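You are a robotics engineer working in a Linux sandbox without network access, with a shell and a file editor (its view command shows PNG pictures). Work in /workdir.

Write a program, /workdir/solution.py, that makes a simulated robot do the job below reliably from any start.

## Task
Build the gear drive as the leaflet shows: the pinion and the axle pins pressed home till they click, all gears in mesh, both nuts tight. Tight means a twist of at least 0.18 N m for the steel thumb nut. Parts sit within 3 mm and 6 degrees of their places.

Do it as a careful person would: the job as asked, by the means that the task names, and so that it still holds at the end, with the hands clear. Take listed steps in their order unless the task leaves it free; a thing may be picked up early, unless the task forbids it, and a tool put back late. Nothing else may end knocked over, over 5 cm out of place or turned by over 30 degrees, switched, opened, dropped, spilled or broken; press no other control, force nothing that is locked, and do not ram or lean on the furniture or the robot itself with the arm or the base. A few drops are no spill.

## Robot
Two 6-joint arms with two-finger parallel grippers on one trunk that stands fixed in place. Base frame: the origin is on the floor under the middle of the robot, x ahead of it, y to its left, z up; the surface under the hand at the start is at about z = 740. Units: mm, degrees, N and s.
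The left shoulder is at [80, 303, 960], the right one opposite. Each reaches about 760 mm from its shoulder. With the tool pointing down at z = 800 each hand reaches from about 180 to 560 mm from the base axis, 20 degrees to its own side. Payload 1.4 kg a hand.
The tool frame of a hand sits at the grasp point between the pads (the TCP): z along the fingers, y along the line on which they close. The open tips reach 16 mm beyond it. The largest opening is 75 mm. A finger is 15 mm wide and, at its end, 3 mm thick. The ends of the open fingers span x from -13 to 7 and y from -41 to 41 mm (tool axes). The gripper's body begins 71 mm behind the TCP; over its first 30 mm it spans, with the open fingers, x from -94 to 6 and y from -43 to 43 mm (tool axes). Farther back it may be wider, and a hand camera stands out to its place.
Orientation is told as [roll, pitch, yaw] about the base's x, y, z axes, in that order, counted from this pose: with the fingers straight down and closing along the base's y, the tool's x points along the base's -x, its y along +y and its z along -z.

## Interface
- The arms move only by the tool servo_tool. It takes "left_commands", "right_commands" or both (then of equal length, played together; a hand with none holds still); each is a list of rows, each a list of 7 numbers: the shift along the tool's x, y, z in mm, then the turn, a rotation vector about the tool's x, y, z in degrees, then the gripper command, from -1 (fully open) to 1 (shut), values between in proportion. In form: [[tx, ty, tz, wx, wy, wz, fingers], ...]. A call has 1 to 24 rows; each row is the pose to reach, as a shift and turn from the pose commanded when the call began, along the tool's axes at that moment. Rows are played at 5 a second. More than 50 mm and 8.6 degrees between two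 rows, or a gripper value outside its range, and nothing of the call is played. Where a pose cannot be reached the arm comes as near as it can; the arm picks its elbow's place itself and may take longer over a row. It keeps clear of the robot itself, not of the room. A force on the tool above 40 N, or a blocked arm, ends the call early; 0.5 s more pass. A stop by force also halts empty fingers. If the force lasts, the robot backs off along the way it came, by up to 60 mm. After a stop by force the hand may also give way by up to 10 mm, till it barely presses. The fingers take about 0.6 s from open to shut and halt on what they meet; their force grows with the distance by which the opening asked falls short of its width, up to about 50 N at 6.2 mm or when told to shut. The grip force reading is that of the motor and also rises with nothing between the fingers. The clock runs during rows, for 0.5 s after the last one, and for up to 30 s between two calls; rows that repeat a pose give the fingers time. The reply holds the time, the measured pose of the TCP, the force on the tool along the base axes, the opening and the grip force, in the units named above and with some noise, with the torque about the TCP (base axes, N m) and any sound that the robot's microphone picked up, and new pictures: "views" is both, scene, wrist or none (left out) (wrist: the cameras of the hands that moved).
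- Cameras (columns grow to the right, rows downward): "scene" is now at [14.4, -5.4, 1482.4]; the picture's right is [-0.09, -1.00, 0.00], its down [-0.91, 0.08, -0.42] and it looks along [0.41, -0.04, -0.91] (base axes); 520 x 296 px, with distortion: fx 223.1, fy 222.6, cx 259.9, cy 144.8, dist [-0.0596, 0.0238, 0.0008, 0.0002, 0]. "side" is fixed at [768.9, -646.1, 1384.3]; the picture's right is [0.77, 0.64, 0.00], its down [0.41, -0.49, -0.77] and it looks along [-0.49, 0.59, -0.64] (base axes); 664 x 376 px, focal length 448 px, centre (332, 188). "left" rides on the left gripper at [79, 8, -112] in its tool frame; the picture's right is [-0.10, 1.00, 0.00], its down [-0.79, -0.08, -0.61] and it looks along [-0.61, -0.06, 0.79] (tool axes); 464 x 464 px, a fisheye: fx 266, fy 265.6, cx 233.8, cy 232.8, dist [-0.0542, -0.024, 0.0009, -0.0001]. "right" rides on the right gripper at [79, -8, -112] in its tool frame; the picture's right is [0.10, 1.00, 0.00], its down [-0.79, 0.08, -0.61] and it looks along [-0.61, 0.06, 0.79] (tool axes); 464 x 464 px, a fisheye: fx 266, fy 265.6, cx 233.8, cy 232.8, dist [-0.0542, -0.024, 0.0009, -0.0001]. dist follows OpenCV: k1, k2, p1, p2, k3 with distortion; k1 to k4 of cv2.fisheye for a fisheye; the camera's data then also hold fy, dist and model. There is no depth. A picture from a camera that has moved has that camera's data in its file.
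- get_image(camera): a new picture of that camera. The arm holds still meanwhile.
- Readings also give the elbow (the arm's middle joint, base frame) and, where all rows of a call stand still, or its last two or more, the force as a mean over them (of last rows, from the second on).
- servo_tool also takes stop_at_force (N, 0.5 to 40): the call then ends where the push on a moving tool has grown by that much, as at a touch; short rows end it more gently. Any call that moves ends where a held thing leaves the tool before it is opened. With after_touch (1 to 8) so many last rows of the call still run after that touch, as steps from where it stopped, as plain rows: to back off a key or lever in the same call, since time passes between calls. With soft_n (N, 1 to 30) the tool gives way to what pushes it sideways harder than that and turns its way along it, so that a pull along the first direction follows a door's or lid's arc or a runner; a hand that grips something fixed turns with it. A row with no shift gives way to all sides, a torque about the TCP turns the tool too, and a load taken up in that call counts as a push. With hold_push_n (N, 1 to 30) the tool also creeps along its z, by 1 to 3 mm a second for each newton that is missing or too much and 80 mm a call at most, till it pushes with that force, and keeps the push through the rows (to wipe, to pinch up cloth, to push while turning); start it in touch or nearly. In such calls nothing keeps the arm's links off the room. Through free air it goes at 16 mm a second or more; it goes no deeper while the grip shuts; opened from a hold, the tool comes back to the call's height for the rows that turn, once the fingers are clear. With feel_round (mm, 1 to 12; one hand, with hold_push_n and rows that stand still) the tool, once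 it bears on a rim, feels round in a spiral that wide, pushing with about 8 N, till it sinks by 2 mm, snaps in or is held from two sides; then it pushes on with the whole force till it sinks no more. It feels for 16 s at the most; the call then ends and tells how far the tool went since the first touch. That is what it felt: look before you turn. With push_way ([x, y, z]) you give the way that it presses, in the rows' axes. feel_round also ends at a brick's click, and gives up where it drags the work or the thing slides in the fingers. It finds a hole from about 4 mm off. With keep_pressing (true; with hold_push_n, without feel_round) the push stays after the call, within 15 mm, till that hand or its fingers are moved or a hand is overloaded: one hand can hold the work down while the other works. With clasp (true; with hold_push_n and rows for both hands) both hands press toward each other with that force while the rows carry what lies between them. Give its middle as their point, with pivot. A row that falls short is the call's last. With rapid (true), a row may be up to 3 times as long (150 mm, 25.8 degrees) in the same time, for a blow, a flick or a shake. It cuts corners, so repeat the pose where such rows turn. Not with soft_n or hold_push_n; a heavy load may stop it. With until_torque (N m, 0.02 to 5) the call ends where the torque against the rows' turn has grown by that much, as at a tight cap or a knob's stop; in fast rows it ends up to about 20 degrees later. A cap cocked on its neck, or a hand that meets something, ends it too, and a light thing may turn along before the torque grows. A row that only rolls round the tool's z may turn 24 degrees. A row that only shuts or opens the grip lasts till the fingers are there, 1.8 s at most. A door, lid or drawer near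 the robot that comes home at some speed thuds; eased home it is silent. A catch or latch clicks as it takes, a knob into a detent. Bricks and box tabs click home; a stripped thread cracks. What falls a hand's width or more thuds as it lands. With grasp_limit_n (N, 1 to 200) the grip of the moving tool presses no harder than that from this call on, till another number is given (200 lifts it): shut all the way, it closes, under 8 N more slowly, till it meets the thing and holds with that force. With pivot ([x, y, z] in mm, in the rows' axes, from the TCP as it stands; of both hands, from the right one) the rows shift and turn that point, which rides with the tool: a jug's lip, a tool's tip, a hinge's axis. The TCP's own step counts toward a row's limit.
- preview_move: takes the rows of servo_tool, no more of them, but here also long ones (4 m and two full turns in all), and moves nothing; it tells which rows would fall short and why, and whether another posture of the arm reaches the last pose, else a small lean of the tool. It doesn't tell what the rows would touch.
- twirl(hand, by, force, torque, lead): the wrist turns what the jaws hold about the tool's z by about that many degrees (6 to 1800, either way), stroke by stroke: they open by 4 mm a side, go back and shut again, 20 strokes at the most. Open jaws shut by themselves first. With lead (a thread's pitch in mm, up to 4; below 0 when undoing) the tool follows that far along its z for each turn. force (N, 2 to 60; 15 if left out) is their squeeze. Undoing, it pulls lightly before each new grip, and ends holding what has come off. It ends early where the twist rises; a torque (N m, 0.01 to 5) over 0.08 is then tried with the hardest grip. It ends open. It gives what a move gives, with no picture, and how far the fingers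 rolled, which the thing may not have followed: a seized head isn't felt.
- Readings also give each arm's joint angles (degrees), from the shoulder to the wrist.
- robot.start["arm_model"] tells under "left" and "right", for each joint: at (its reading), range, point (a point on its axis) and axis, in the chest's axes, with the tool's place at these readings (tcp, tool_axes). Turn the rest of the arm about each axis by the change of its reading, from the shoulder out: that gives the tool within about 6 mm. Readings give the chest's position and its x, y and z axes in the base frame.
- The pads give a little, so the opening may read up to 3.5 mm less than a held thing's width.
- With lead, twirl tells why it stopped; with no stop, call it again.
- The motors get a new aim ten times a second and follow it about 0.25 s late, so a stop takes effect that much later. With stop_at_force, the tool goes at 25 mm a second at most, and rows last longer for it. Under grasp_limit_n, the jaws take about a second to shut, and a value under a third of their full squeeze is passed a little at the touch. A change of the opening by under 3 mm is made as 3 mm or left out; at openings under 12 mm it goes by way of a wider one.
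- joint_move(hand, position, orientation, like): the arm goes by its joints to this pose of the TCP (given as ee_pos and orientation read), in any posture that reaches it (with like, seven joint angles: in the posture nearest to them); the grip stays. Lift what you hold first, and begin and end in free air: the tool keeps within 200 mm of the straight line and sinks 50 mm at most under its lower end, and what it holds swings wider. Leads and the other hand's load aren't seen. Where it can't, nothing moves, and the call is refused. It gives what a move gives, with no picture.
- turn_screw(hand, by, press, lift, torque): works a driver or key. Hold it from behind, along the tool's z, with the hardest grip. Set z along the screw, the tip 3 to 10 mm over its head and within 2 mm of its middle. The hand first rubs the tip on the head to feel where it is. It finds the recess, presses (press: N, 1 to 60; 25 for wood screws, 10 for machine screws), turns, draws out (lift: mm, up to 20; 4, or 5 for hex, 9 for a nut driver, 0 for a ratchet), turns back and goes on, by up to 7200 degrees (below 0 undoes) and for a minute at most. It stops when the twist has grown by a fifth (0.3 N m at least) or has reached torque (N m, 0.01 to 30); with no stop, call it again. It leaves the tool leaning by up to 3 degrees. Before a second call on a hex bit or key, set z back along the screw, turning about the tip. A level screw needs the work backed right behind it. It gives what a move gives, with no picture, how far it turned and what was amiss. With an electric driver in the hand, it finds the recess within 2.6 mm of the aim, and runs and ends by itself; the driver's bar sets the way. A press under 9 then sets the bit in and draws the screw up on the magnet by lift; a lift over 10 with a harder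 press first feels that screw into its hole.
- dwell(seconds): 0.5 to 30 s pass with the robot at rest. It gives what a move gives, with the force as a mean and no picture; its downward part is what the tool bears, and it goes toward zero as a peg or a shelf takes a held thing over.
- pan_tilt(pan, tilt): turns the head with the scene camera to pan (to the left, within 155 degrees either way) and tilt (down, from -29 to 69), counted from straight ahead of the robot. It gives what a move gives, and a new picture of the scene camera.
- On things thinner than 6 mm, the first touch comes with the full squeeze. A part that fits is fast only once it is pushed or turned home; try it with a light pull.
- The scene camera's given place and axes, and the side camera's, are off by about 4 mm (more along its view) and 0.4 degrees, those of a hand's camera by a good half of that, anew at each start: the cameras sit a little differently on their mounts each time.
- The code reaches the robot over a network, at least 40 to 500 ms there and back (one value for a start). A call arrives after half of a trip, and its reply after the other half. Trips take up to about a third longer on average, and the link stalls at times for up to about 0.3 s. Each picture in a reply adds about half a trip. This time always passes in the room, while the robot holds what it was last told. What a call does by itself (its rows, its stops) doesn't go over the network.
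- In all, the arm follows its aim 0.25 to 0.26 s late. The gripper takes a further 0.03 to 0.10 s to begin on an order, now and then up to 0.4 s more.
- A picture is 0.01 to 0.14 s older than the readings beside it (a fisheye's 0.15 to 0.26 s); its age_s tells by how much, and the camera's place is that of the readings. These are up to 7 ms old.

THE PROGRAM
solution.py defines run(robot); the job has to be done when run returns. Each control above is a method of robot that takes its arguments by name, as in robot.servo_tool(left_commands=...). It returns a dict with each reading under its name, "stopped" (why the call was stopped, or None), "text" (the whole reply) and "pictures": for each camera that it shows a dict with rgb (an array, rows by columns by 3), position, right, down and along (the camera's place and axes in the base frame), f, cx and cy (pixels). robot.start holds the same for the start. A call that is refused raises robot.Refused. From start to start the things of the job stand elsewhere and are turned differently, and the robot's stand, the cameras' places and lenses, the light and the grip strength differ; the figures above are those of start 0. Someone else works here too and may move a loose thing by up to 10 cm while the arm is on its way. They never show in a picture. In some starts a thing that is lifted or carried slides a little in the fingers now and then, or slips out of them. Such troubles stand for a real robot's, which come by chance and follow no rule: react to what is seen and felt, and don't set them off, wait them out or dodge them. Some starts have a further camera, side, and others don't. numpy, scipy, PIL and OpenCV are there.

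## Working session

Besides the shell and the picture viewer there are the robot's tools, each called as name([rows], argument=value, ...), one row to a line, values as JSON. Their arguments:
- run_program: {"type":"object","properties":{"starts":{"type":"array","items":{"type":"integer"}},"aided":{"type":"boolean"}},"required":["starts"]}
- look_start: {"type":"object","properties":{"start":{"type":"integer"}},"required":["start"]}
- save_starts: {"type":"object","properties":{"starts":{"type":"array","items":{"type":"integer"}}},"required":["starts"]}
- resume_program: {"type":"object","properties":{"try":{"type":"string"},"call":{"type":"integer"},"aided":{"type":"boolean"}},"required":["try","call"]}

Start 0 reads:
time_s: 0.0
left_ee_pos: [316.4, 347.7, 963.5]
left_orientation: [0.4, 1.0, 0.6]
left_ft_force: [0.0, 0.1, 0.8]
left_torque: [0.03, 0.01, 0.03]
left_opening: 75.0
left_grasp_force: 0.0
left_joint angles: [-8.8, 8.0, 0.0, 99.9, 73.0, 90.5, -8.2]
left_elbow: [116.1, 308.9, 1221.0]
right_ee_pos: [284.6, -427.8, 965.8]
right_orientation: [-0.7, 0.3, -0.7]
right_ft_force: [0.3, -0.7, -0.1]
right_torque: [0.03, -0.04, -0.01]
right_opening: 75.0
right_grasp_force: 0.1
right_joint angles: [-25.1, 5.7, 0.0, 101.9, 72.4, 90.7, -24.4]
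right_elbow: [102.0, -319.9, 1223.0]
chest position: [-0.1, -0.0, 960.0]
chest axes: [[1.0, 0.0, 0.0], [0.0, 1.0, 0.0], [0.0, 0.0, 1.0]]
head pan, tilt: [-5.2, 65.5]
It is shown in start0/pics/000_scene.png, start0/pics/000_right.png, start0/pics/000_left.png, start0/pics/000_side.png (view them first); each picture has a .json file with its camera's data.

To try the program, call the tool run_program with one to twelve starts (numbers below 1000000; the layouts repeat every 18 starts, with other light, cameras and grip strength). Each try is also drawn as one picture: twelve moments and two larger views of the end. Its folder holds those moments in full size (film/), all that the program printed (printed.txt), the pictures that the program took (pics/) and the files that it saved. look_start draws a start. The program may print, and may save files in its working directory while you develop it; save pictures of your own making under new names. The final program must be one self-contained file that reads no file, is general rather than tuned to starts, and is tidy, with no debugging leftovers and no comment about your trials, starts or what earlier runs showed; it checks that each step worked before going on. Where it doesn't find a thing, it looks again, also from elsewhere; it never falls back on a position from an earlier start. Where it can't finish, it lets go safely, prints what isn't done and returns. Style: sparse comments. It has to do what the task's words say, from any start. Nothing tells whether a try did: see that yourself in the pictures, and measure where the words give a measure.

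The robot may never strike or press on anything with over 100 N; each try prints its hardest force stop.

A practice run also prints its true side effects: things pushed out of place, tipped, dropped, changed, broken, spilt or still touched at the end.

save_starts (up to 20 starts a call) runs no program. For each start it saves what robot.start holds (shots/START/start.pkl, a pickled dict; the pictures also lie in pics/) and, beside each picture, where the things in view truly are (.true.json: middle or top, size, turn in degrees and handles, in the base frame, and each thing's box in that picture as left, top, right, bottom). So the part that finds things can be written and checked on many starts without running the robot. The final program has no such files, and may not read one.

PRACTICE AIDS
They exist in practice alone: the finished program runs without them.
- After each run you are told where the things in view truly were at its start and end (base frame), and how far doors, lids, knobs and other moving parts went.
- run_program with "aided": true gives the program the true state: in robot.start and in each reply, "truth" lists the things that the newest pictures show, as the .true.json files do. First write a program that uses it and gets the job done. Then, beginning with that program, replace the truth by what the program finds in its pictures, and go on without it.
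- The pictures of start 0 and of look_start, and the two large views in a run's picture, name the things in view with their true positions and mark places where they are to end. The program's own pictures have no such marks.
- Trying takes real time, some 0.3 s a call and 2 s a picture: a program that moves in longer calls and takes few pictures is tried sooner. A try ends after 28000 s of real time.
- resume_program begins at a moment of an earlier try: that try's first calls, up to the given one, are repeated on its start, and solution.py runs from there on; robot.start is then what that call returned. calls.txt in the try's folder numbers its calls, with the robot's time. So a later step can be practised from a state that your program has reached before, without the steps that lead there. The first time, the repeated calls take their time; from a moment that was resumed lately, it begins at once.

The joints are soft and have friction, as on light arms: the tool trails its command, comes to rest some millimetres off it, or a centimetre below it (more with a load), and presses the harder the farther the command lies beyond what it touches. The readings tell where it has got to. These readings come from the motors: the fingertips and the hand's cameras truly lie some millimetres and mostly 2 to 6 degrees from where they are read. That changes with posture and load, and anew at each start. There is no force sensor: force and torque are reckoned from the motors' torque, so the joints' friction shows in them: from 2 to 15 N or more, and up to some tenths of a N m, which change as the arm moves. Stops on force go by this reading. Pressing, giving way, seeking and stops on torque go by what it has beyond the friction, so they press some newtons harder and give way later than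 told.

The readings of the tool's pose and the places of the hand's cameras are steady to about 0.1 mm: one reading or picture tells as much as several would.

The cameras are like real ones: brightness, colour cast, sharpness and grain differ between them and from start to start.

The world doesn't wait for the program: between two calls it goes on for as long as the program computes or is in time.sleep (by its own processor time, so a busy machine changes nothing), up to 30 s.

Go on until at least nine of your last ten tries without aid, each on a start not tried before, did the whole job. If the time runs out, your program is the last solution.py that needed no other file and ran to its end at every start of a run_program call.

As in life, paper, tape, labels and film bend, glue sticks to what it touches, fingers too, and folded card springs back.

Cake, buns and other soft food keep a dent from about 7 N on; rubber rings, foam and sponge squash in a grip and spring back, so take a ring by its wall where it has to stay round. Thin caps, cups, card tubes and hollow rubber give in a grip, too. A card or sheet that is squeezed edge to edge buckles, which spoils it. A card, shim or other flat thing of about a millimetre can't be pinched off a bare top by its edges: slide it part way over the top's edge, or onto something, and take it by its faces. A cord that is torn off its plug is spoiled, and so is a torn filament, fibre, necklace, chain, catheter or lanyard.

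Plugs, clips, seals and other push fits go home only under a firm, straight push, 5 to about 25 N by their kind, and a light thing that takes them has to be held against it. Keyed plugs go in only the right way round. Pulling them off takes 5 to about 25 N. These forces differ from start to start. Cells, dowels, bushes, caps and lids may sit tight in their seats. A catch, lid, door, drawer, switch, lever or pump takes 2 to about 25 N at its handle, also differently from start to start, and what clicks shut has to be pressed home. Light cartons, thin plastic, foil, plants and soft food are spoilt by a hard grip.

```bash
cd /workdir; ls -laR . | head -50; for f in start0/pics/*.json; do echo $f; cat $f; echo; done; nproc; free -g; python3 -c "import sys,numpy,scipy,cv2,PIL; print(sys.version,numpy.__version__,scipy.__version__,cv2.__version__,PIL.__version__)"
```

```text
.:
total 16
drwxr-xr-x  4 agent agent 4096 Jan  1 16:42 .
drwxr-xr-x 22 root  root  4096 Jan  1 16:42 ..
drwxr-xr-x  2 agent agent 4096 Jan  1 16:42 pics
drwxr-xr-x  3 agent agent 4096 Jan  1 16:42 start0

./pics:
total 8
drwxr-xr-x 2 agent agent 4096 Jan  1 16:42 .
drwxr-xr-x 4 agent agent 4096 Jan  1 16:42 ..

./start0:
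total 12
drwxr-xr-x 3 agent agent 4096 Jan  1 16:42 .
drwxr-xr-x 4 agent agent 4096 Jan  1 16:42 ..
drwxr-xr-x 2 agent agent 4096 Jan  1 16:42 pics

./start0/pics:
total 1244
drwxr-xr-x 2 agent agent   4096 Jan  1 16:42 .
drwxr-xr-x 3 agent agent   4096 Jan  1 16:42 ..
-rw-r--r-- 1 agent agent    274 Jan  1  1970 000_left.json
-rw-r--r-- 1 agent agent 323129 Jan  1  1970 000_left.png
-rw-r--r-- 1 agent agent    275 Jan  1  1970 000_right.json
-rw-r--r-- 1 agent agent 278334 Jan  1  1970 000_right.png
-rw-r--r-- 1 agent agent    272 Jan  1  1970 000_scene.json
-rw-r--r-- 1 agent agent 255427 Jan  1  1970 000_scene.png
-rw-r--r-- 1 agent agent    196 Jan  1  1970 000_side.json
-rw-r--r-- 1 agent agent 387501 Jan  1  1970 000_side.png
start0/pics/000_left.json
{"position": [238.4, 353.7, 1077.1], "right": [0.0866, 0.9962, 0.0054], "down": [0.7988, -0.0728, 0.5972], "along": [0.5953, -0.0473, -0.8021], "f": 266.0, "cx": 233.8, "cy": 232.8, "fy": 265.6, "dist": [-0.0542, -0.024, 0.0009, -0.0001], "model": "fisheye", "age_s": 0.176}
start0/pics/000_right.json
{"position": [205.0, -432.9, 1078.6], "right": [-0.0863, 0.9963, -0.0099], "down": [0.7911, 0.0746, 0.6071], "along": [0.6056, 0.0446, -0.7946], "f": 266.0, "cx": 233.8, "cy": 232.8, "fy": 265.6, "dist": [-0.0542, -0.024, 0.0009, -0.0001], "model": "fisheye", "age_s": 0.168}
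start0/pics/000_scene.json
{"position": [14.4, -5.4, 1482.4], "right": [-0.0899, -0.996, 0.0], "down": [-0.9059, 0.0818, -0.4155], "along": [0.4138, -0.0373, -0.9096], "f": 223.1, "cx": 259.9, "cy": 144.8, "fy": 222.6, "dist": [-0.0596, 0.0238, 0.0008, 0.0002, 0], "model": "radial", "age_s": 0.039}
start0/pics/000_side.json
{"position": [768.9, -646.1, 1384.3], "right": [0.7695, 0.6386, 0.0], "down": [0.4085, -0.4922, -0.7687], "along": [-0.4909, 0.5915, -0.6397], "f": 447.6, "cx": 332.0, "cy": 188.0, "age_s": 0.089}
2
               total        used        free      shared  buff/cache   available
Mem:               3           0           3           0           0           3
Swap:              0           0           0
3.13.15 (main, Aug  5 2026, 12:25:43) [GCC 15.3.0] 2.3.5 1.16.1 4.12.0 12.3.0
```

View /workdir/start0/pics/000_scene.png

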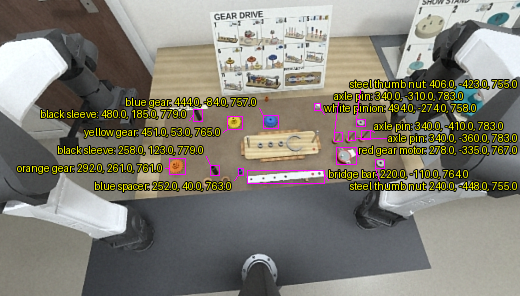

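View /workdir/start0/pics/000_right.png

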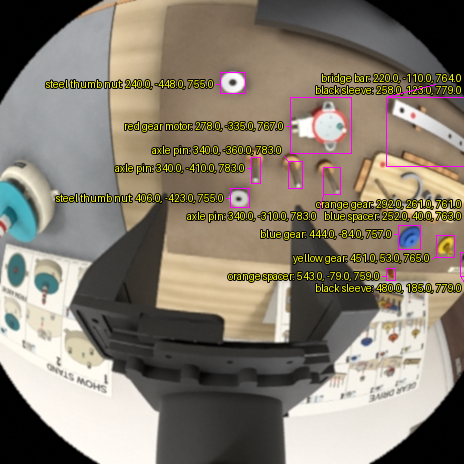

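View /workdir/start0/pics/000_left.png

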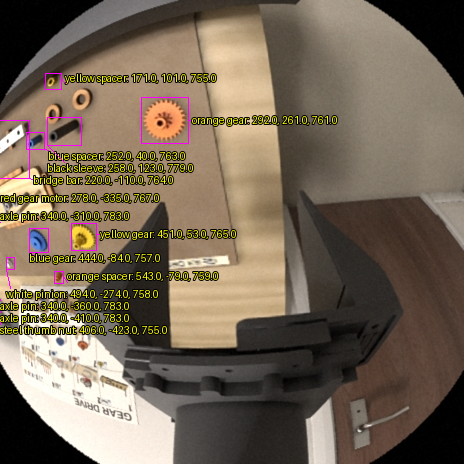

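View /workdir/start0/pics/000_side.png

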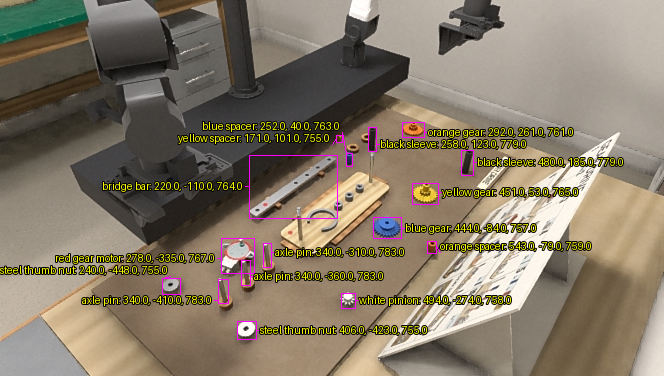

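save_starts(starts=[0,1,2,3,4,5,6,7,8,9,10,11,12,13,14,15,16,17])

```text
shots/0: start.pkl, pics/000_scene.true.json, pics/000_right.true.json, pics/000_left.true.json, pics/000_side.true.json
shots/1: start.pkl, pics/000_scene.true.json, pics/000_right.true.json, pics/000_left.true.json, pics/000_side.true.json
shots/2: start.pkl, pics/000_scene.true.json, pics/000_right.true.json, pics/000_left.true.json, pics/000_side.true.json
shots/3: start.pkl, pics/000_scene.true.json, pics/000_right.true.json, pics/000_left.true.json, pics/000_side.true.json
shots/4: start.pkl, pics/000_scene.true.json, pics/000_right.true.json, pics/000_left.true.json, pics/000_side.true.json
shots/5: start.pkl, pics/000_scene.true.json, pics/000_right.true.json, pics/000_left.true.json, pics/000_side.true.json
shots/6: start.pkl, pics/000_scene.true.json, pics/000_right.true.json, pics/000_left.true.json, pics/000_side.true.json
shots/7: start.pkl, pics/000_scene.true.json, pics/000_right.true.json, pics/000_left.true.json, pics/000_side.true.json
shots/8: start.pkl, pics/000_scene.true.json, pics/000_right.true.json, pics/000_left.true.json, pics/000_side.true.json
shots/9: start.pkl, pics/000_scene.true.json, pics/000_right.true.json, pics/000_left.true.json, pics/000_side.true.json
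shots/10: start.pkl, pics/000_scene.true.json, pics/000_right.true.json, pics/000_left.true.json, pics/000_side.true.json
shots/11: start.pkl, pics/000_scene.true.json, pics/000_right.true.json, pics/000_left.true.json, pics/000_side.true.json
shots/12: start.pkl, pics/000_scene.true.json, pics/000_right.true.json, pics/000_left.true.json, pics/000_side.true.json
shots/13: start.pkl, pics/000_scene.true.json, pics/000_right.true.json, pics/000_left.true.json, pics/000_side.true.json
shots/14: start.pkl, pics/000_scene.true.json, pics/000_right.true.json, pics/000_left.true.json, pics/000_side.true.json
shots/15: start.pkl, pics/000_scene.true.json, pics/000_right.true.json, pics/000_left.true.json, pics/000_side.true.json
shots/16: start.pkl, pics/000_scene.true.json, pics/000_right.true.json, pics/000_left.true.json, pics/000_side.true.json
shots/17: start.pkl, pics/000_scene.true.json, pics/000_right.true.json, pics/000_left.true.json, pics/000_side.true.json
```

```bash
cd /workdir; ls -R shots/0; cat shots/0/pics/000_side.true.json; echo; python3 -c "
import pickle
s=pickle.load(open('shots/0/start.pkl','rb'))
for k,v in s.items():
    if k=='pictures':
        for c,p in v.items(): print(c,{a:(b if a!='rgb' else b.shape) for a,b in p.items()})
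    else: print(k,':',v)
"
```

```text
shots/0:
pics
start.pkl

shots/0/pics:
000_left.json
000_left.png
000_left.true.json
000_right.json
000_right.png
000_right.true.json
000_scene.json
000_scene.png
000_scene.true.json
000_side.json
000_side.png
000_side.true.json
{"time_s": 0.0, "things": [{"name": "red gear motor", "centre": [278.0, -335.0, 767.0], "size": [72.0, 66.0, 36.0], "yaw": -74.0, "tilt": 0, "foot_top_z": [749.0, 785.0], "box": [221, 238, 254, 273]}, {"name": "yellow spacer", "centre": [171.0, 101.0, 755.0], "size": [14.0, 14.0, 12.0], "yaw": -55.0, "tilt": 0, "foot_top_z": [749.0, 761.0], "box": [336, 135, 342, 142]}, {"name": "yellow gear", "centre": [451.0, 53.0, 765.0], "size": [55.0, 56.0, 32.0], "yaw": -70.0, "tilt": 0, "foot_top_z": [749.0, 781.0], "box": [412, 183, 438, 204]}, {"name": "orange spacer", "centre": [543.0, -79.0, 759.0], "size": [14.0, 14.0, 20.0], "yaw": -168.0, "tilt": 0, "foot_top_z": [749.0, 769.0], "box": [427, 241, 436, 253]}, {"name": "orange gear", "centre": [292.0, 261.0, 761.0], "size": [55.0, 56.0, 24.0], "yaw": -123.0, "tilt": 0, "foot_top_z": [749.0, 773.0], "box": [402, 122, 424, 137]}, {"name": "blue spacer", "centre": [252.0, 40.0, 763.0], "size": [14.0, 14.0, 28.0], "yaw": 8.0, "tilt": 0, "foot_top_z": [749.0, 777.0], "box": [346, 153, 352, 166]}, {"name": "blue gear", "centre": [444.0, -84.0, 757.0], "size": [55.0, 56.0, 16.0], "yaw": 132.0, "tilt": 0, "foot_top_z": [749.0, 765.0], "box": [373, 217, 401, 238]}, {"name": "black sleeve", "centre": [480.0, 185.0, 779.0], "size": [16.0, 15.0, 59.0], "yaw": 30.0, "tilt": 0, "foot_top_z": [749.0, 808.0], "box": [461, 150, 473, 175]}, {"name": "black sleeve", "centre": [258.0, 123.0, 779.0], "size": [16.0, 15.0, 59.0], "yaw": 178.0, "tilt": 0, "foot_top_z": [749.0, 808.0],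 "box": [368, 127, 376, 151]}, {"name": "bridge bar", "centre": [220.0, -110.0, 764.0], "size": [256.0, 22.0, 6.0], "yaw": -90.0, "tilt": 0, "foot_top_z": [761.0, 767.0], "box": [249, 155, 337, 218]}, {"name": "white pinion", "centre": [494.0, -274.0, 758.0], "size": [24.0, 23.0, 19.0], "yaw": -71.0, "tilt": 0, "foot_top_z": [749.0, 768.0], "box": [341, 293, 355, 308]}, {"name": "axle pin", "centre": [340.0, -310.0, 783.0], "size": [8.0, 8.0, 69.0], "yaw": -90.0, "tilt": 0, "foot_top_z": [749.0, 818.0], "box": [263, 243, 271, 267]}, {"name": "axle pin", "centre": [340.0, -360.0, 783.0], "size": [8.0, 8.0, 69.0], "yaw": -90.0, "tilt": 0, "foot_top_z": [749.0, 818.0], "box": [241, 260, 250, 285]}, {"name": "axle pin", "centre": [340.0, -410.0, 783.0], "size": [8.0, 8.0, 69.0], "yaw": -90.0, "tilt": 0, "foot_top_z": [749.0, 818.0], "box": [218, 279, 228, 303]}, {"name": "steel thumb nut", "centre": [406.0, -423.0, 755.0], "size": [27.0, 26.0, 13.0], "yaw": 0.0, "tilt": 0, "foot_top_z": [749.0, 762.0], "box": [237, 321, 256, 339]}, {"name": "steel thumb nut", "centre": [240.0, -448.0, 755.0], "size": [27.0, 26.0, 13.0], "yaw": 70.0, "tilt": 0, "foot_top_z": [749.0, 762.0], "box": [162, 278, 180, 294]}]}
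stopped : None
text : time_s: 0.0
left_ee_pos: [316.4, 347.7, 963.5]
left_orientation: [0.4, 1.0, 0.6]
left_ft_force: [0.0, 0.1, 0.8]
left_torque: [0.03, 0.01, 0.03]
left_opening: 75.0
left_grasp_force: 0.0
left_joint angles: [-8.8, 8.0, 0.0, 99.9, 73.0, 90.5, -8.2]
left_elbow: [116.1, 308.9, 1221.0]
right_ee_pos: [284.6, -427.8, 965.8]
right_orientation: [-0.7, 0.3, -0.7]
right_ft_force: [0.3, -0.7, -0.1]
right_torque: [0.03, -0.04, -0.01]
right_opening: 75.0
right_grasp_force: 0.1
right_joint angles: [-25.1, 5.7, 0.0, 101.9, 72.4, 90.7, -24.4]
right_elbow: [102.0, -319.9, 1223.0]
chest position: [-0.1, -0.0, 960.0]
chest axes: [[1.0, 0.0, 0.0], [0.0, 1.0, 0.0], [0.0, 0.0, 1.0]]
head pan, tilt: [-5.2, 65.5]
time_s : 0.0
left_ee_pos : [316.4, 347.7, 963.5]
left_orientation : [0.4, 1.0, 0.6]
left_ft_force : [0.0, 0.1, 0.8]
left_torque : [0.03, 0.01, 0.03]
left_opening : 75.0
left_grasp_force : 0.0
left_joint angles : [-8.8, 8.0, 0.0, 99.9, 73.0, 90.5, -8.2]
left_elbow : [116.1, 308.9, 1221.0]
right_ee_pos : [284.6, -427.8, 965.8]
right_orientation : [-0.7, 0.3, -0.7]
right_ft_force : [0.3, -0.7, -0.1]
right_torque : [0.03, -0.04, -0.01]
right_opening : 75.0
right_grasp_force : 0.1
right_joint angles : [-25.1, 5.7, 0.0, 101.9, 72.4, 90.7, -24.4]
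right_elbow : [102.0, -319.9, 1223.0]
chest position : [-0.1, -0.0, 960.0]
chest axes : [[1.0, 0.0, 0.0], [0.0, 1.0, 0.0], [0.0, 0.0, 1.0]]
head pan, tilt : [-5.2, 65.5]
scene {'position': array([  14.4,   -5.4, 1482.4]), 'right': array([-0.0899, -0.996 ,  0.    ]), 'down': array([-0.9059,  0.0818, -0.4155]), 'along': array([ 0.4138, -0.0373, -0.9096]), 'f': 223.1, 'cx': 259.9, 'cy': 144.8, 'fy': 222.6, 'dist': array([-0.0596,  0.0238,  0.0008,  0.0002,  0.    ]), 'model': 'radial', 'age_s': 0.039, 'rgb': (296, 520, 3)}
right {'position': array([ 205. , -432.9, 1078.6]), 'right': array([-0.0863,  0.9963, -0.0099]), 'down': array([0.7911, 0.0746, 0.6071]), 'along': array([ 0.6056,  0.0446, -0.7946]), 'f': 266.0, 'cx': 233.8, 'cy': 232.8, 'fy': 265.6, 'dist': array([-0.0542, -0.024 ,  0.0009, -0.0001]), 'model': 'fisheye', 'age_s': 0.168, 'rgb': (464, 464, 3)}
left {'position': array([ 238.4,  353.7, 1077.1]), 'right': array([0.0866, 0.9962, 0.0054]), 'down': array([ 0.7988, -0.0728,  0.5972]), 'along': array([ 0.5953, -0.0473, -0.8021]), 'f': 266.0, 'cx': 233.8, 'cy': 232.8, 'fy': 265.6, 'dist': array([-0.0542, -0.024 ,  0.0009, -0.0001]), 'model': 'fisheye', 'age_s': 0.176, 'rgb': (464, 464, 3)}
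side {'position': array([ 768.9, -646.1, 1384.3]), 'right': array([0.7695, 0.6386, 0.    ]), 'down': array([ 0.4085, -0.4922, -0.7687]), 'along': array([-0.4909,  0.5915, -0.6397]), 'f': 447.6, 'cx': 332.0, 'cy': 188.0, 'age_s': 0.089, 'rgb': (376, 664, 3)}
arm_model : {'left': {'at': [-8.84, 8.01, 0.0, 99.94, 73.03, 90.52, -8.22], 'range': [[-148.0, 173.0], [-88.0, 118.0], [0.0, 0.0], [2.0, 175.0], [-88.0, 88.0], [2.0, 178.0], [-118.0, 118.0]], 'point': [[60.0, 300.0, -40.9], [79.8, 303.0, 0.0], [79.8, 303.0, 0.0], [116.1, 308.7, 261.4], [364.7, 347.3, 243.0], [402.5, 353.2, 168.3], [362.8, 347.4, 133.7]], 'axis': [[0.0, 0.0, -1.0], [-0.1536, 0.9881, 0.0], [0.0, 0.0, 0.0], [-0.1536, 0.9881, 0.0], [-0.1536, 0.9881, 0.0], [0.988, 0.1536, -0.0172], [0.0184, -0.0064, 0.9998]], 'slides': [False, False, False, False, False, False, False], 'tcp': [316.4, 347.8, 3.5], 'tool_axes': [[-0.9998, -0.0107, 0.0183], [-0.0105, 0.9999, 0.0066], [-0.0184, 0.0064, -0.9998]]}, 'right': {'at': [-25.13, 5.66, 0.0, 101.9, 72.44, 90.72, -24.45], 'range': [[-148.0, 173.0], [-88.0, 118.0], [0.0, 0.0], [2.0, 175.0], [-88.0, 88.0], [2.0, 178.0], [-118.0, 118.0]], 'point': [[60.0, -300.0, -40.9], [78.1, -308.5, 0.0], [78.1, -308.5, 0.0], [101.7, -319.5, 262.7], [329.6, -426.4, 246.0], [365.3, -443.2, 172.0], [329.4, -426.8, 136.7]], 'axis': [[0.0, 0.0, 1.0], [0.4246, 0.9054, 0.0], [0.0, 0.0, 0.0], [0.4246, 0.9054, 0.0], [0.4246, 0.9054, 0.0], [-0.9054, 0.4246, 0.0002], [-0.0055, -0.0114, -0.9999]], 'slides': [False, False, False, False, False, False, False], 'tcp': [284.6, -427.8, 5.9], 'tool_axes': [[-0.9999, 0.0118, 0.0054], [0.0118, 0.9999, -0.0114], [-0.0055, -0.0114, -0.9999]]}}
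```

```bash
cd /workdir; mkdir -p v; python3 -c "
import cv2,numpy as np
im=cv2.imread('shots/0/pics/000_scene.png')
cv2.imwrite('v/a.png',cv2.resize(im[0:200,140:420],None,fx=5,fy=5,interpolation=cv2.INTER_CUBIC))
im=cv2.imread('shots/0/pics/000_side.png')
cv2.imwrite('v/b.png',cv2.resize(im[100:376,130:530],None,fx=3.5,fy=3.5,interpolation=cv2.INTER_CUBIC))
"
python3 - <<'E'
import json,glob,pickle
for s in range(18):
    d={}
    for f in glob.glob(f'/workdir/shots/{s}/pics/*.true.json'):
        for t in json.load(open(f))['things']:
            d[(t['name'],tuple(t['centre']))]=t
    st=pickle.load(open(f'/workdir/shots/{s}/start.pkl','rb'))
    print('START',s,list(st['pictures']),st['head pan, tilt'],st['left_ee_pos'],st['right_ee_pos'])
    for k in sorted(d): 
        t=d[k];print('   ',t['name'],t['centre'],t['size'],t['yaw'],t['tilt'])
E
```

```text
START 0 ['scene', 'right', 'left', 'side'] [-5.2, 65.5] [316.4, 347.7, 963.5] [284.6, -427.8, 965.8]
    axle pin [340.0, -410.0, 783.0] [8.0, 8.0, 69.0] -90.0 0
    axle pin [340.0, -360.0, 783.0] [8.0, 8.0, 69.0] -90.0 0
    axle pin [340.0, -310.0, 783.0] [8.0, 8.0, 69.0] -90.0 0
    black sleeve [258.0, 123.0, 779.0] [16.0, 15.0, 59.0] 178.0 0
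    black sleeve [480.0, 185.0, 779.0] [16.0, 15.0, 59.0] 30.0 0
    blue gear [444.0, -84.0, 757.0] [55.0, 56.0, 16.0] 132.0 0
    blue spacer [252.0, 40.0, 763.0] [14.0, 14.0, 28.0] 8.0 0
    bridge bar [220.0, -110.0, 764.0] [256.0, 22.0, 6.0] -90.0 0
    orange gear [292.0, 261.0, 761.0] [55.0, 56.0, 24.0] -123.0 0
    orange spacer [543.0, -79.0, 759.0] [14.0, 14.0, 20.0] -168.0 0
    red gear motor [278.0, -335.0, 767.0] [72.0, 66.0, 36.0] -74.0 0
    steel thumb nut [240.0, -448.0, 755.0] [27.0, 26.0, 13.0] 70.0 0
    steel thumb nut [406.0, -423.0, 755.0] [27.0, 26.0, 13.0] 0.0 0
    white pinion [494.0, -274.0, 758.0] [24.0, 23.0, 19.0] -71.0 0
    yellow gear [451.0, 53.0, 765.0] [55.0, 56.0, 32.0] -70.0 0
    yellow spacer [171.0, 101.0, 755.0] [14.0, 14.0, 12.0] -55.0 0
START 1 ['scene', 'right', 'left', 'side'] [-8.1, 62.8] [319.3, 98.8, 966.5] [360.0, -229.0, 966.2]
    axle pin [490.0, -310.0, 783.0] [8.0, 8.0, 69.0] -90.0 0
    axle pin [490.0, -260.0, 783.0] [8.0, 8.0, 69.0] -90.0 0
    axle pin [490.0, -210.0, 783.0] [8.0, 8.0, 69.0] -90.0 0
    black sleeve [467.0, 276.0, 779.0] [16.0, 15.0, 59.0] -106.0 0
    black sleeve [598.0, 73.0, 779.0] [16.0, 15.0, 59.0] 131.0 0
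    blue gear [618.0, 284.0, 757.0] [55.0, 56.0, 16.0] -5.0 0
    blue spacer [399.0, 263.0, 763.0] [14.0, 14.0, 28.0] 95.0 0
    bridge bar [370.0, -10.0, 764.0] [256.0, 22.0, 6.0] -90.0 0
    orange gear [374.0, 362.0, 761.0] [55.0, 56.0, 24.0] 59.0 0
    orange spacer [328.0, 133.0, 759.0] [14.0, 14.0, 20.0] 78.0 0
    red gear motor [647.0, -79.0, 767.0] [72.0, 66.0, 36.0] -163.0 0
    steel thumb nut [420.0, -339.0, 755.0] [27.0, 26.0, 13.0] -21.0 0
    steel thumb nut [645.0, -226.0, 755.0] [27.0, 26.0, 13.0] 63.0 0
    white pinion [489.0, -354.0, 758.0] [24.0, 23.0, 19.0] -33.0 0
    yellow gear [525.0, 278.0, 765.0] [55.0, 56.0, 32.0] -90.0 0
    yellow spacer [566.0, 335.0, 755.0] [14.0, 14.0, 12.0] 145.0 0
START 2 ['scene', 'right', 'left', 'side'] [-2.0, 60.6] [318.6, 90.5, 966.9] [340.8, -197.2, 966.5]
    axle pin [440.0, -260.0, 783.0] [8.0, 8.0, 69.0] -90.0 0
    axle pin [440.0, -210.0, 783.0] [8.0, 8.0, 69.0] -90.0 0
    axle pin [440.0, -160.0, 783.0] [8.0, 8.0, 69.0] -90.0 0
    black sleeve [357.0, 190.0, 779.0] [16.0, 15.0, 59.0] -127.0 0
    black sleeve [414.0, 405.0, 779.0] [16.0, 15.0, 59.0] -92.0 0
    blue gear [562.0, -37.0, 757.0] [55.0, 56.0, 16.0] -49.0 0
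    blue spacer [353.0, 19.0, 763.0] [14.0, 14.0, 28.0] -65.0 0
    bridge bar [320.0, 40.0, 764.0] [256.0, 22.0, 6.0] -90.0 0
    orange gear [586.0, 133.0, 761.0] [55.0, 56.0, 24.0] 142.0 0
    orange spacer [476.0, 273.0, 759.0] [14.0, 14.0, 20.0] 70.0 0
    red gear motor [340.0, -252.0, 767.0] [72.0, 66.0, 36.0] -57.0 0
    steel thumb nut [339.0, -121.0, 755.0] [27.0, 26.0, 13.0] -62.0 0
    steel thumb nut [499.0, -374.0, 755.0] [27.0, 26.0, 13.0] -29.0 0
    white pinion [437.0, -342.0, 758.0] [24.0, 23.0, 19.0] -105.0 0
    yellow gear [529.0, 362.0, 765.0] [55.0, 56.0, 32.0] 76.0 0
    yellow spacer [379.0, 417.0, 755.0] [14.0, 14.0, 12.0] 106.0 0
START 3 ['scene', 'right', 'left', 'side'] [-2.5, 60.4] [270.2, 38.7, 968.0] [277.8, -280.4, 965.8]
    axle pin [440.0, -360.0, 783.0] [8.0, 8.0, 69.0] -90.0 0
    axle pin [440.0, -310.0, 783.0] [8.0, 8.0, 69.0] -90.0 0
    axle pin [440.0, -260.0, 783.0] [8.0, 8.0, 69.0] -90.0 0
    black sleeve [280.0, 38.0, 779.0] [16.0, 15.0, 59.0] -122.0 0
    black sleeve [582.0, -64.0, 779.0] [16.0, 15.0, 59.0] -27.0 0
    blue gear [607.0, -2.0, 757.0] [55.0, 56.0, 16.0] 88.0 0
    blue spacer [539.0, -52.0, 763.0] [14.0, 14.0, 28.0] 151.0 0
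    bridge bar [320.0, -60.0, 764.0] [256.0, 22.0, 6.0] -90.0 0
    orange gear [499.0, 310.0, 761.0] [55.0, 56.0, 24.0] -148.0 0
    orange spacer [524.0, 133.0, 759.0] [14.0, 14.0, 20.0] 123.0 0
    red gear motor [619.0, -431.0, 767.0] [72.0, 66.0, 36.0] -56.0 0
    steel thumb nut [486.0, -355.0, 755.0] [27.0, 26.0, 13.0] 25.0 0
    steel thumb nut [528.0, -218.0, 755.0] [27.0, 26.0, 13.0] -66.0 0
    white pinion [621.0, -204.0, 758.0] [24.0, 23.0, 19.0] 145.0 0
    yellow gear [355.0, 321.0, 765.0] [55.0, 56.0, 32.0] -132.0 0
    yellow spacer [356.0, 250.0, 755.0] [14.0, 14.0, 12.0] -34.0 0
START 4 ['scene', 'right', 'left', 'side'] [4.2, 65.8] [292.0, 412.6, 967.7] [316.7, -234.2, 966.5]
    axle pin [340.0, -260.0, 783.0] [8.0, 8.0, 69.0] -90.0 0
    axle pin [340.0, -210.0, 783.0] [8.0, 8.0, 69.0] -90.0 0
    axle pin [340.0, -160.0, 783.0] [8.0, 8.0, 69.0] -90.0 0
    black sleeve [301.0, 437.0, 779.0] [16.0, 15.0, 59.0] -46.0 0
    black sleeve [412.0, 139.0, 779.0] [16.0, 15.0, 59.0] -140.0 0
    blue gear [514.0, 109.0, 757.0] [55.0, 56.0, 16.0] -142.0 0
    blue spacer [470.0, 314.0, 763.0] [14.0, 14.0, 28.0] -160.0 0
    bridge bar [220.0, 40.0, 764.0] [256.0, 22.0, 6.0] -90.0 0
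    orange gear [425.0, 224.0, 761.0] [55.0, 56.0, 24.0] 141.0 0
    orange spacer [271.0, -3.0, 759.0] [14.0, 14.0, 20.0] 116.0 0
    red gear motor [386.0, -363.0, 767.0] [72.0, 66.0, 36.0] 148.0 0
    steel thumb nut [185.0, -144.0, 755.0] [27.0, 26.0, 13.0] -29.0 0
    steel thumb nut [539.0, -192.0, 755.0] [27.0, 26.0, 13.0] -101.0 0
    white pinion [418.0, 34.0, 758.0] [24.0, 23.0, 19.0] -58.0 0
    yellow gear [404.0, 396.0, 765.0] [55.0, 56.0, 32.0] -153.0 0
    yellow spacer [241.0, 368.0, 755.0] [14.0, 14.0, 12.0] 148.0 0
START 5 ['scene', 'right', 'left', 'side'] [-9.5, 66.2] [257.0, 90.1, 995.3] [306.8, -301.4, 990.0]
    axle pin [340.0, -260.0, 783.0] [8.0, 8.0, 69.0] -90.0 0
    axle pin [340.0, -210.0, 783.0] [8.0, 8.0, 69.0] -90.0 0
    axle pin [340.0, -160.0, 783.0] [8.0, 8.0, 69.0] -90.0 0
    black sleeve [172.0, 137.0, 779.0] [16.0, 15.0, 59.0] 39.0 0
    black sleeve [500.0, 138.0, 779.0] [16.0, 15.0, 59.0] -165.0 0
    blue gear [459.0, 330.0, 757.0] [55.0, 56.0, 16.0] 66.0 0
    blue spacer [280.0, 315.0, 763.0] [14.0, 14.0, 28.0] 47.0 0
    bridge bar [220.0, 40.0, 764.0] [256.0, 22.0, 6.0] -90.0 0
    orange gear [282.0, 225.0, 761.0] [55.0, 56.0, 24.0] -115.0 0
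    orange spacer [533.0, 213.0, 759.0] [14.0, 14.0, 20.0] -53.0 0
    red gear motor [254.0, -323.0, 767.0] [72.0, 66.0, 36.0] -155.0 0
    steel thumb nut [203.0, -227.0, 755.0] [27.0, 26.0, 13.0] 12.0 0
    steel thumb nut [383.0, -355.0, 755.0] [27.0, 26.0, 13.0] -51.0 0
    white pinion [537.0, -99.0, 758.0] [24.0, 23.0, 19.0] 134.0 0
    yellow gear [354.0, 349.0, 765.0] [55.0, 56.0, 32.0] 142.0 0
    yellow spacer [437.0, 71.0, 755.0] [14.0, 14.0, 12.0] -130.0 0
START 6 ['scene', 'right', 'left', 'side'] [2.9, 62.4] [264.6, 69.9, 966.4] [314.7, -236.7, 965.6]
    axle pin [390.0, -310.0, 783.0] [8.0, 8.0, 69.0] -90.0 0
    axle pin [390.0, -260.0, 783.0] [8.0, 8.0, 69.0] -90.0 0
    axle pin [390.0, -210.0, 783.0] [8.0, 8.0, 69.0] -90.0 0
    black sleeve [224.0, 178.0, 779.0] [16.0, 15.0, 59.0] -17.0 0
    black sleeve [303.0, 198.0, 779.0] [16.0, 15.0, 59.0] 95.0 0
    blue gear [542.0, 248.0, 757.0] [55.0, 56.0, 16.0] -77.0 0
    blue spacer [521.0, 111.0, 763.0] [14.0, 14.0, 28.0] -137.0 0
    bridge bar [270.0, -10.0, 764.0] [256.0, 22.0, 6.0] -90.0 0
    orange gear [304.0, 355.0, 761.0] [55.0, 56.0, 24.0] -118.0 0
    orange spacer [324.0, 35.0, 759.0] [14.0, 14.0, 20.0] -71.0 0
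    red gear motor [504.0, -21.0, 767.0] [72.0, 66.0, 36.0] 110.0 0
    steel thumb nut [266.0, -376.0, 755.0] [27.0, 26.0, 13.0] 106.0 0
    steel thumb nut [326.0, -188.0, 755.0] [27.0, 26.0, 13.0] 78.0 0
    white pinion [465.0, -119.0, 758.0] [24.0, 23.0, 19.0] -32.0 0
    yellow gear [409.0, 347.0, 765.0] [55.0, 56.0, 32.0] -84.0 0
    yellow spacer [505.0, 340.0, 755.0] [14.0, 14.0, 12.0] -31.0 0
START 7 ['scene', 'right', 'left', 'side'] [7.6, 63.0] [274.5, 444.9, 963.1] [298.2, -147.5, 965.9]
    axle pin [440.0, -310.0, 783.0] [8.0, 8.0, 69.0] -90.0 0
    axle pin [440.0, -260.0, 783.0] [8.0, 8.0, 69.0] -90.0 0
    axle pin [440.0, -210.0, 783.0] [8.0, 8.0, 69.0] -90.0 0
    black sleeve [328.0, 333.0, 779.0] [16.0, 15.0, 59.0] -148.0 0
    black sleeve [550.0, 1.0, 779.0] [16.0, 15.0, 59.0] 72.0 0
    blue gear [517.0, 187.0, 757.0] [55.0, 56.0, 16.0] -57.0 0
    blue spacer [519.0, 109.0, 763.0] [14.0, 14.0, 28.0] -66.0 0
    bridge bar [320.0, -10.0, 764.0] [256.0, 22.0, 6.0] -90.0 0
    long plywood base [440.0, -10.0, 796.0] [260.0, 90.0, 93.0] -90.0 0
    orange gear [613.0, 151.0, 761.0] [55.0, 56.0, 24.0] -164.0 0
    orange spacer [554.0, 82.0, 759.0] [14.0, 14.0, 20.0] 122.0 0
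    red gear motor [549.0, -70.0, 767.0] [72.0, 66.0, 36.0] -139.0 0
    steel thumb nut [504.0, -217.0, 755.0] [27.0, 26.0, 13.0] -127.0 0
    steel thumb nut [575.0, -309.0, 755.0] [27.0, 26.0, 13.0] -173.0 0
    white pinion [387.0, -383.0, 758.0] [24.0, 23.0, 19.0] 172.0 0
    yellow gear [550.0, 354.0, 765.0] [55.0, 56.0, 32.0] 133.0 0
START 8 ['scene', 'right', 'left', 'side'] [-4.0, 50.9] [240.1, 487.5, 962.8] [278.9, -434.3, 989.7]
    axle pin [490.0, -210.0, 783.0] [8.0, 8.0, 69.0] -90.0 0
    axle pin [490.0, -160.0, 783.0] [8.0, 8.0, 69.0] -90.0 0
    axle pin [490.0, -110.0, 783.0] [8.0, 8.0, 69.0] -90.0 0
    black sleeve [338.0, 198.0, 779.0] [16.0, 15.0, 59.0] 0.0 0
    black sleeve [414.0, 211.0, 779.0] [16.0, 15.0, 59.0] 24.0 0
    blue gear [617.0, 434.0, 757.0] [55.0, 56.0, 16.0] -86.0 0
    blue spacer [674.0, 293.0, 763.0] [14.0, 14.0, 28.0] 167.0 0
    bridge bar [370.0, 90.0, 764.0] [256.0, 22.0, 6.0] -90.0 0
    orange gear [418.0, 366.0, 761.0] [55.0, 56.0, 24.0] 48.0 0
    orange spacer [327.0, 319.0, 759.0] [14.0, 14.0, 20.0] 62.0 0
    red gear motor [606.0, -114.0, 767.0] [72.0, 66.0, 36.0] -56.0 0
    steel thumb nut [396.0, -242.0, 755.0] [27.0, 26.0, 13.0] 97.0 0
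    steel thumb nut [469.0, -286.0, 755.0] [27.0, 26.0, 13.0] 84.0 0
    white pinion [597.0, -192.0, 758.0] [24.0, 23.0, 19.0] 152.0 0
    yellow gear [658.0, 170.0, 765.0] [55.0, 56.0, 32.0] -100.0 0
    yellow spacer [585.0, 249.0, 755.0] [14.0, 14.0, 12.0] -116.0 0
START 9 ['scene', 'right', 'left', 'side'] [0.9, 63.4] [297.9, 148.9, 1004.0] [317.6, -99.7, 966.6]
    axle pin [390.0, -260.0, 783.0] [8.0, 8.0, 69.0] -90.0 0
    axle pin [390.0, -210.0, 783.0] [8.0, 8.0, 69.0] -90.0 0
    axle pin [390.0, -160.0, 783.0] [8.0, 8.0, 69.0] -90.0 0
    black sleeve [418.0, 291.0, 779.0] [16.0, 15.0, 59.0] -66.0 0
    black sleeve [506.0, 302.0, 779.0] [16.0, 15.0, 59.0] 95.0 0
    blue gear [420.0, 392.0, 757.0] [55.0, 56.0, 16.0] -125.0 0
    blue spacer [352.0, 391.0, 763.0] [14.0, 14.0, 28.0] -141.0 0
    bridge bar [270.0, 40.0, 764.0] [256.0, 22.0, 6.0] -90.0 0
    orange gear [361.0, 253.0, 761.0] [55.0, 56.0, 24.0] -101.0 0
    orange spacer [312.0, 51.0, 759.0] [14.0, 14.0, 20.0] -32.0 0
    red gear motor [271.0, -174.0, 767.0] [72.0, 66.0, 36.0] -21.0 0
    steel thumb nut [334.0, -258.0, 755.0] [27.0, 26.0, 13.0] -60.0 0
    steel thumb nut [475.0, -13.0, 755.0] [27.0, 26.0, 13.0] -151.0 0
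    white pinion [528.0, -284.0, 758.0] [24.0, 23.0, 19.0] -111.0 0
    yellow gear [522.0, 107.0, 765.0] [55.0, 56.0, 32.0] 69.0 0
    yellow spacer [523.0, 192.0, 755.0] [14.0, 14.0, 12.0] 40.0 0
START 10 ['scene', 'right', 'left', 'side'] [-3.8, 58.1] [299.0, 399.6, 963.7] [291.8, -264.9, 966.2]
    axle pin [490.0, -360.0, 783.0] [8.0, 8.0, 69.0] -90.0 0
    axle pin [490.0, -310.0, 783.0] [8.0, 8.0, 69.0] -90.0 0
    axle pin [490.0, -260.0, 783.0] [8.0, 8.0, 69.0] -90.0 0
    black sleeve [443.0, 313.0, 779.0] [16.0, 15.0, 59.0] 12.0 0
    black sleeve [639.0, 35.0, 779.0] [16.0, 15.0, 59.0] -166.0 0
    blue gear [665.0, -89.0, 757.0] [55.0, 56.0, 16.0] -142.0 0
    blue spacer [324.0, 8.0, 763.0] [14.0, 14.0, 28.0] -4.0 0
    bridge bar [370.0, -60.0, 764.0] [256.0, 22.0, 6.0] -90.0 0
    orange gear [685.0, 201.0, 761.0] [55.0, 56.0, 24.0] -73.0 0
    orange spacer [407.0, 313.0, 759.0] [14.0, 14.0, 20.0] -105.0 0
    red gear motor [552.0, -468.0, 767.0] [72.0, 66.0, 36.0] -97.0 0
    steel thumb nut [368.0, -284.0, 755.0] [27.0, 26.0, 13.0] -112.0 0
    steel thumb nut [592.0, -392.0, 755.0] [27.0, 26.0, 13.0] 157.0 0
    white pinion [604.0, -194.0, 758.0] [24.0, 23.0, 19.0] 118.0 0
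    yellow gear [490.0, 222.0, 765.0] [55.0, 56.0, 32.0] -175.0 0
    yellow spacer [409.0, 90.0, 755.0] [14.0, 14.0, 12.0] -33.0 0
START 11 ['scene', 'right', 'left', 'side'] [-10.1, 61.5] [256.9, 473.1, 962.2] [260.2, -76.6, 990.3]
    axle pin [490.0, -260.0, 783.0] [8.0, 8.0, 69.0] -90.0 0
    axle pin [490.0, -210.0, 783.0] [8.0, 8.0, 69.0] -90.0 0
    axle pin [490.0, -160.0, 783.0] [8.0, 8.0, 69.0] -90.0 0
    black sleeve [468.0, 385.0, 779.0] [16.0, 15.0, 59.0] 38.0 0
    black sleeve [613.0, 381.0, 779.0] [16.0, 15.0, 59.0] -93.0 0
    blue gear [532.0, 290.0, 757.0] [55.0, 56.0, 16.0] -110.0 0
    blue spacer [510.0, 412.0, 763.0] [14.0, 14.0, 28.0] -116.0 0
    bridge bar [370.0, 40.0, 764.0] [256.0, 22.0, 6.0] -90.0 0
    orange gear [638.0, 171.0, 761.0] [55.0, 56.0, 24.0] 112.0 0
    orange spacer [655.0, 334.0, 759.0] [14.0, 14.0, 20.0] -30.0 0
    red gear motor [466.0, -348.0, 767.0] [72.0, 66.0, 36.0] 2.0 0
    steel thumb nut [393.0, -330.0, 755.0] [27.0, 26.0, 13.0] -114.0 0
    steel thumb nut [628.0, 4.0, 755.0] [27.0, 26.0, 13.0] 41.0 0
    white pinion [364.0, -131.0, 758.0] [24.0, 23.0, 19.0] 3.0 0
    yellow gear [389.0, 340.0, 765.0] [55.0, 56.0, 32.0] 9.0 0
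    yellow spacer [405.0, 176.0, 755.0] [14.0, 14.0, 12.0] -24.0 0
START 12 ['scene', 'right', 'left', 'side'] [0.1, 57.8] [283.6, 427.9, 965.1] [289.2, -165.5, 1016.9]
    axle pin [490.0, -360.0, 783.0] [8.0, 8.0, 69.0] -90.0 0
    axle pin [490.0, -310.0, 783.0] [8.0, 8.0, 69.0] -90.0 0
    axle pin [490.0, -260.0, 783.0] [8.0, 8.0, 69.0] -90.0 0
    black sleeve [412.0, 40.0, 779.0] [16.0, 15.0, 59.0] -109.0 0
    black sleeve [517.0, 101.0, 779.0] [16.0, 15.0, 59.0] -75.0 0
    blue gear [572.0, 308.0, 757.0] [55.0, 56.0, 16.0] -21.0 0
    blue spacer [693.0, -21.0, 763.0] [14.0, 14.0, 28.0] -37.0 0
    bridge bar [370.0, -60.0, 764.0] [256.0, 22.0, 6.0] -90.0 0
    orange gear [441.0, 326.0, 761.0] [55.0, 56.0, 24.0] 35.0 0
    orange spacer [404.0, -8.0, 759.0] [14.0, 14.0, 20.0] 129.0 0
    red gear motor [620.0, -145.0, 767.0] [72.0, 66.0, 36.0] 28.0 0
    steel thumb nut [340.0, -254.0, 755.0] [27.0, 26.0, 13.0] -122.0 0
    steel thumb nut [459.0, -264.0, 755.0] [27.0, 26.0, 13.0] -96.0 0
    white pinion [337.0, -377.0, 758.0] [24.0, 23.0, 19.0] -131.0 0
    yellow gear [606.0, 143.0, 765.0] [55.0, 56.0, 32.0] 23.0 0
    yellow spacer [645.0, 54.0, 755.0] [14.0, 14.0, 12.0] -93.0 0
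START 13 ['scene', 'right', 'left', 'side'] [0.3, 59.2] [281.1, 431.3, 963.8] [341.5, -195.1, 966.1]
    axle pin [440.0, -310.0, 783.0] [8.0, 8.0, 69.0] -90.0 0
    axle pin [440.0, -260.0, 783.0] [8.0, 8.0, 69.0] -90.0 0
    axle pin [440.0, -210.0, 783.0] [8.0, 8.0, 69.0] -90.0 0
    black sleeve [514.0, 210.0, 779.0] [16.0, 15.0, 59.0] -15.0 0
    black sleeve [622.0, 221.0, 779.0] [16.0, 15.0, 59.0] -14.0 0
    blue gear [542.0, -28.0, 757.0] [55.0, 56.0, 16.0] 28.0 0
    blue spacer [369.0, 9.0, 763.0] [14.0, 14.0, 28.0] 72.0 0
    bridge bar [320.0, -10.0, 764.0] [256.0, 22.0, 6.0] -90.0 0
    orange gear [567.0, 320.0, 761.0] [55.0, 56.0, 24.0] 156.0 0
    orange spacer [330.0, 212.0, 759.0] [14.0, 14.0, 20.0] 103.0 0
    red gear motor [331.0, -219.0, 767.0] [72.0, 66.0, 36.0] 92.0 0
    steel thumb nut [569.0, -100.0, 755.0] [27.0, 26.0, 13.0] 20.0 0
    steel thumb nut [635.0, -253.0, 755.0] [27.0, 26.0, 13.0] -92.0 0
    white pinion [359.0, -302.0, 758.0] [24.0, 23.0, 19.0] -31.0 0
    yellow gear [556.0, 115.0, 765.0] [55.0, 56.0, 32.0] 10.0 0
    yellow spacer [359.0, 243.0, 755.0] [14.0, 14.0, 12.0] -51.0 0
START 14 ['scene', 'right', 'left', 'side'] [-1.5, 58.9] [290.9, 417.9, 1000.1] [286.6, -169.1, 1001.2]
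    axle pin [440.0, -360.0, 783.0] [8.0, 8.0, 69.0] -90.0 0
    axle pin [440.0, -310.0, 783.0] [8.0, 8.0, 69.0] -90.0 0
    axle pin [440.0, -260.0, 783.0] [8.0, 8.0, 69.0] -90.0 0
    black sleeve [397.0, 101.0, 779.0] [16.0, 15.0, 59.0] 9.0 0
    black sleeve [551.0, 132.0, 779.0] [16.0, 15.0, 59.0] -99.0 0
    blue gear [389.0, 186.0, 757.0] [55.0, 56.0, 16.0] -6.0 0
    blue spacer [365.0, -3.0, 763.0] [14.0, 14.0, 28.0] -111.0 0
    bridge bar [320.0, -60.0, 764.0] [256.0, 22.0, 6.0] -90.0 0
    orange gear [576.0, -50.0, 761.0] [55.0, 56.0, 24.0] 41.0 0
    orange spacer [529.0, 223.0, 759.0] [14.0, 14.0, 20.0] -73.0 0
    red gear motor [578.0, -220.0, 767.0] [72.0, 66.0, 36.0] 51.0 0
    steel thumb nut [327.0, -380.0, 755.0] [27.0, 26.0, 13.0] 19.0 0
    steel thumb nut [627.0, -341.0, 755.0] [27.0, 26.0, 13.0] -93.0 0
    white pinion [398.0, -262.0, 758.0] [24.0, 23.0, 19.0] 144.0 0
    yellow gear [391.0, 294.0, 765.0] [55.0, 56.0, 32.0] -53.0 0
    yellow spacer [495.0, 141.0, 755.0] [14.0, 14.0, 12.0] -159.0 0
START 15 ['scene', 'right', 'left', 'side'] [-7.0, 62.9] [270.3, 31.7, 969.4] [314.5, -237.6, 965.5]
    axle pin [390.0, -310.0, 783.0] [8.0, 8.0, 69.0] -90.0 0
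    axle pin [390.0, -260.0, 783.0] [8.0, 8.0, 69.0] -90.0 0
    axle pin [390.0, -210.0, 783.0] [8.0, 8.0, 69.0] -90.0 0
    black sleeve [399.0, 212.0, 779.0] [16.0, 15.0, 59.0] 172.0 0
    black sleeve [473.0, -63.0, 779.0] [16.0, 15.0, 59.0] -162.0 0
    blue gear [533.0, 79.0, 757.0] [55.0, 56.0, 16.0] 131.0 0
    blue spacer [254.0, 312.0, 763.0] [14.0, 14.0, 28.0] 123.0 0
    bridge bar [270.0, -10.0, 764.0] [256.0, 22.0, 6.0] -90.0 0
    orange gear [564.0, -14.0, 761.0] [55.0, 56.0, 24.0] 154.0 0
    orange spacer [367.0, 231.0, 759.0] [14.0, 14.0, 20.0] -14.0 0
    red gear motor [543.0, -270.0, 767.0] [72.0, 66.0, 36.0] 80.0 0
    steel thumb nut [283.0, -368.0, 755.0] [27.0, 26.0, 13.0] 143.0 0
    steel thumb nut [318.0, 49.0, 755.0] [27.0, 26.0, 13.0] -89.0 0
    white pinion [321.0, -177.0, 758.0] [24.0, 23.0, 19.0] -168.0 0
    yellow gear [517.0, 322.0, 765.0] [55.0, 56.0, 32.0] 37.0 0
    yellow spacer [224.0, 173.0, 755.0] [14.0, 14.0, 12.0] -6.0 0
START 16 ['scene', 'right', 'left', 'side'] [-9.8, 62.9] [296.6, 402.1, 964.3] [355.1, -275.5, 966.4]
    axle pin [490.0, -360.0, 783.0] [8.0, 8.0, 69.0] -90.0 0
    axle pin [490.0, -310.0, 783.0] [8.0, 8.0, 69.0] -90.0 0
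    axle pin [490.0, -260.0, 783.0] [8.0, 8.0, 69.0] -90.0 0
    black sleeve [326.0, 22.0, 779.0] [16.0, 15.0, 59.0] 94.0 0
    black sleeve [418.0, -139.0, 779.0] [16.0, 15.0, 59.0] -12.0 0
    blue gear [647.0, 135.0, 757.0] [55.0, 56.0, 16.0] 159.0 0
    blue spacer [451.0, 239.0, 763.0] [14.0, 14.0, 28.0] 113.0 0
    bridge bar [370.0, -60.0, 764.0] [256.0, 22.0, 6.0] -90.0 0
    orange gear [694.0, 219.0, 761.0] [55.0, 56.0, 24.0] 104.0 0
    orange spacer [393.0, 273.0, 759.0] [14.0, 14.0, 20.0] 55.0 0
    red gear motor [461.0, -461.0, 767.0] [72.0, 66.0, 36.0] -90.0 0
    steel thumb nut [362.0, -427.0, 755.0] [27.0, 26.0, 13.0] 31.0 0
    steel thumb nut [582.0, -475.0, 755.0] [27.0, 26.0, 13.0] 113.0 0
    white pinion [516.0, -225.0, 758.0] [24.0, 23.0, 19.0] 172.0 0
    yellow gear [546.0, 306.0, 765.0] [55.0, 56.0, 32.0] 60.0 0
    yellow spacer [594.0, 53.0, 755.0] [14.0, 14.0, 12.0] -7.0 0
START 17 ['scene', 'right', 'left', 'side'] [-21.9, 67.8] [295.8, 412.5, 962.2] [313.0, -237.7, 966.0]
    axle pin [390.0, -360.0, 783.0] [8.0, 8.0, 69.0] -90.0 0
    axle pin [390.0, -310.0, 783.0] [8.0, 8.0, 69.0] -90.0 0
    axle pin [390.0, -260.0, 783.0] [8.0, 8.0, 69.0] -90.0 0
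    black sleeve [502.0, 106.0, 779.0] [16.0, 15.0, 59.0] -123.0 0
    black sleeve [505.0, 159.0, 779.0] [16.0, 15.0, 59.0] 34.0 0
    blue gear [550.0, 264.0, 757.0] [55.0, 56.0, 16.0] -154.0 0
    blue spacer [397.0, 272.0, 763.0] [14.0, 14.0, 28.0] 62.0 0
    bridge bar [270.0, -60.0, 764.0] [256.0, 22.0, 6.0] -90.0 0
    orange gear [397.0, 164.0, 761.0] [55.0, 56.0, 24.0] 89.0 0
    orange spacer [550.0, 142.0, 759.0] [14.0, 14.0, 20.0] -159.0 0
    red gear motor [461.0, -461.0, 767.0] [72.0, 66.0, 36.0] -66.0 0
    steel thumb nut [462.0, -224.0, 755.0] [27.0, 26.0, 13.0] 12.0 0
    steel thumb nut [564.0, -278.0, 755.0] [27.0, 26.0, 13.0] -73.0 0
    white pinion [581.0, -352.0, 758.0] [24.0, 23.0, 19.0] 118.0 0
    yellow gear [312.0, 321.0, 765.0] [55.0, 56.0, 32.0] -78.0 0
    yellow spacer [234.0, 211.0, 755.0] [14.0, 14.0, 12.0] -7.0 0
```

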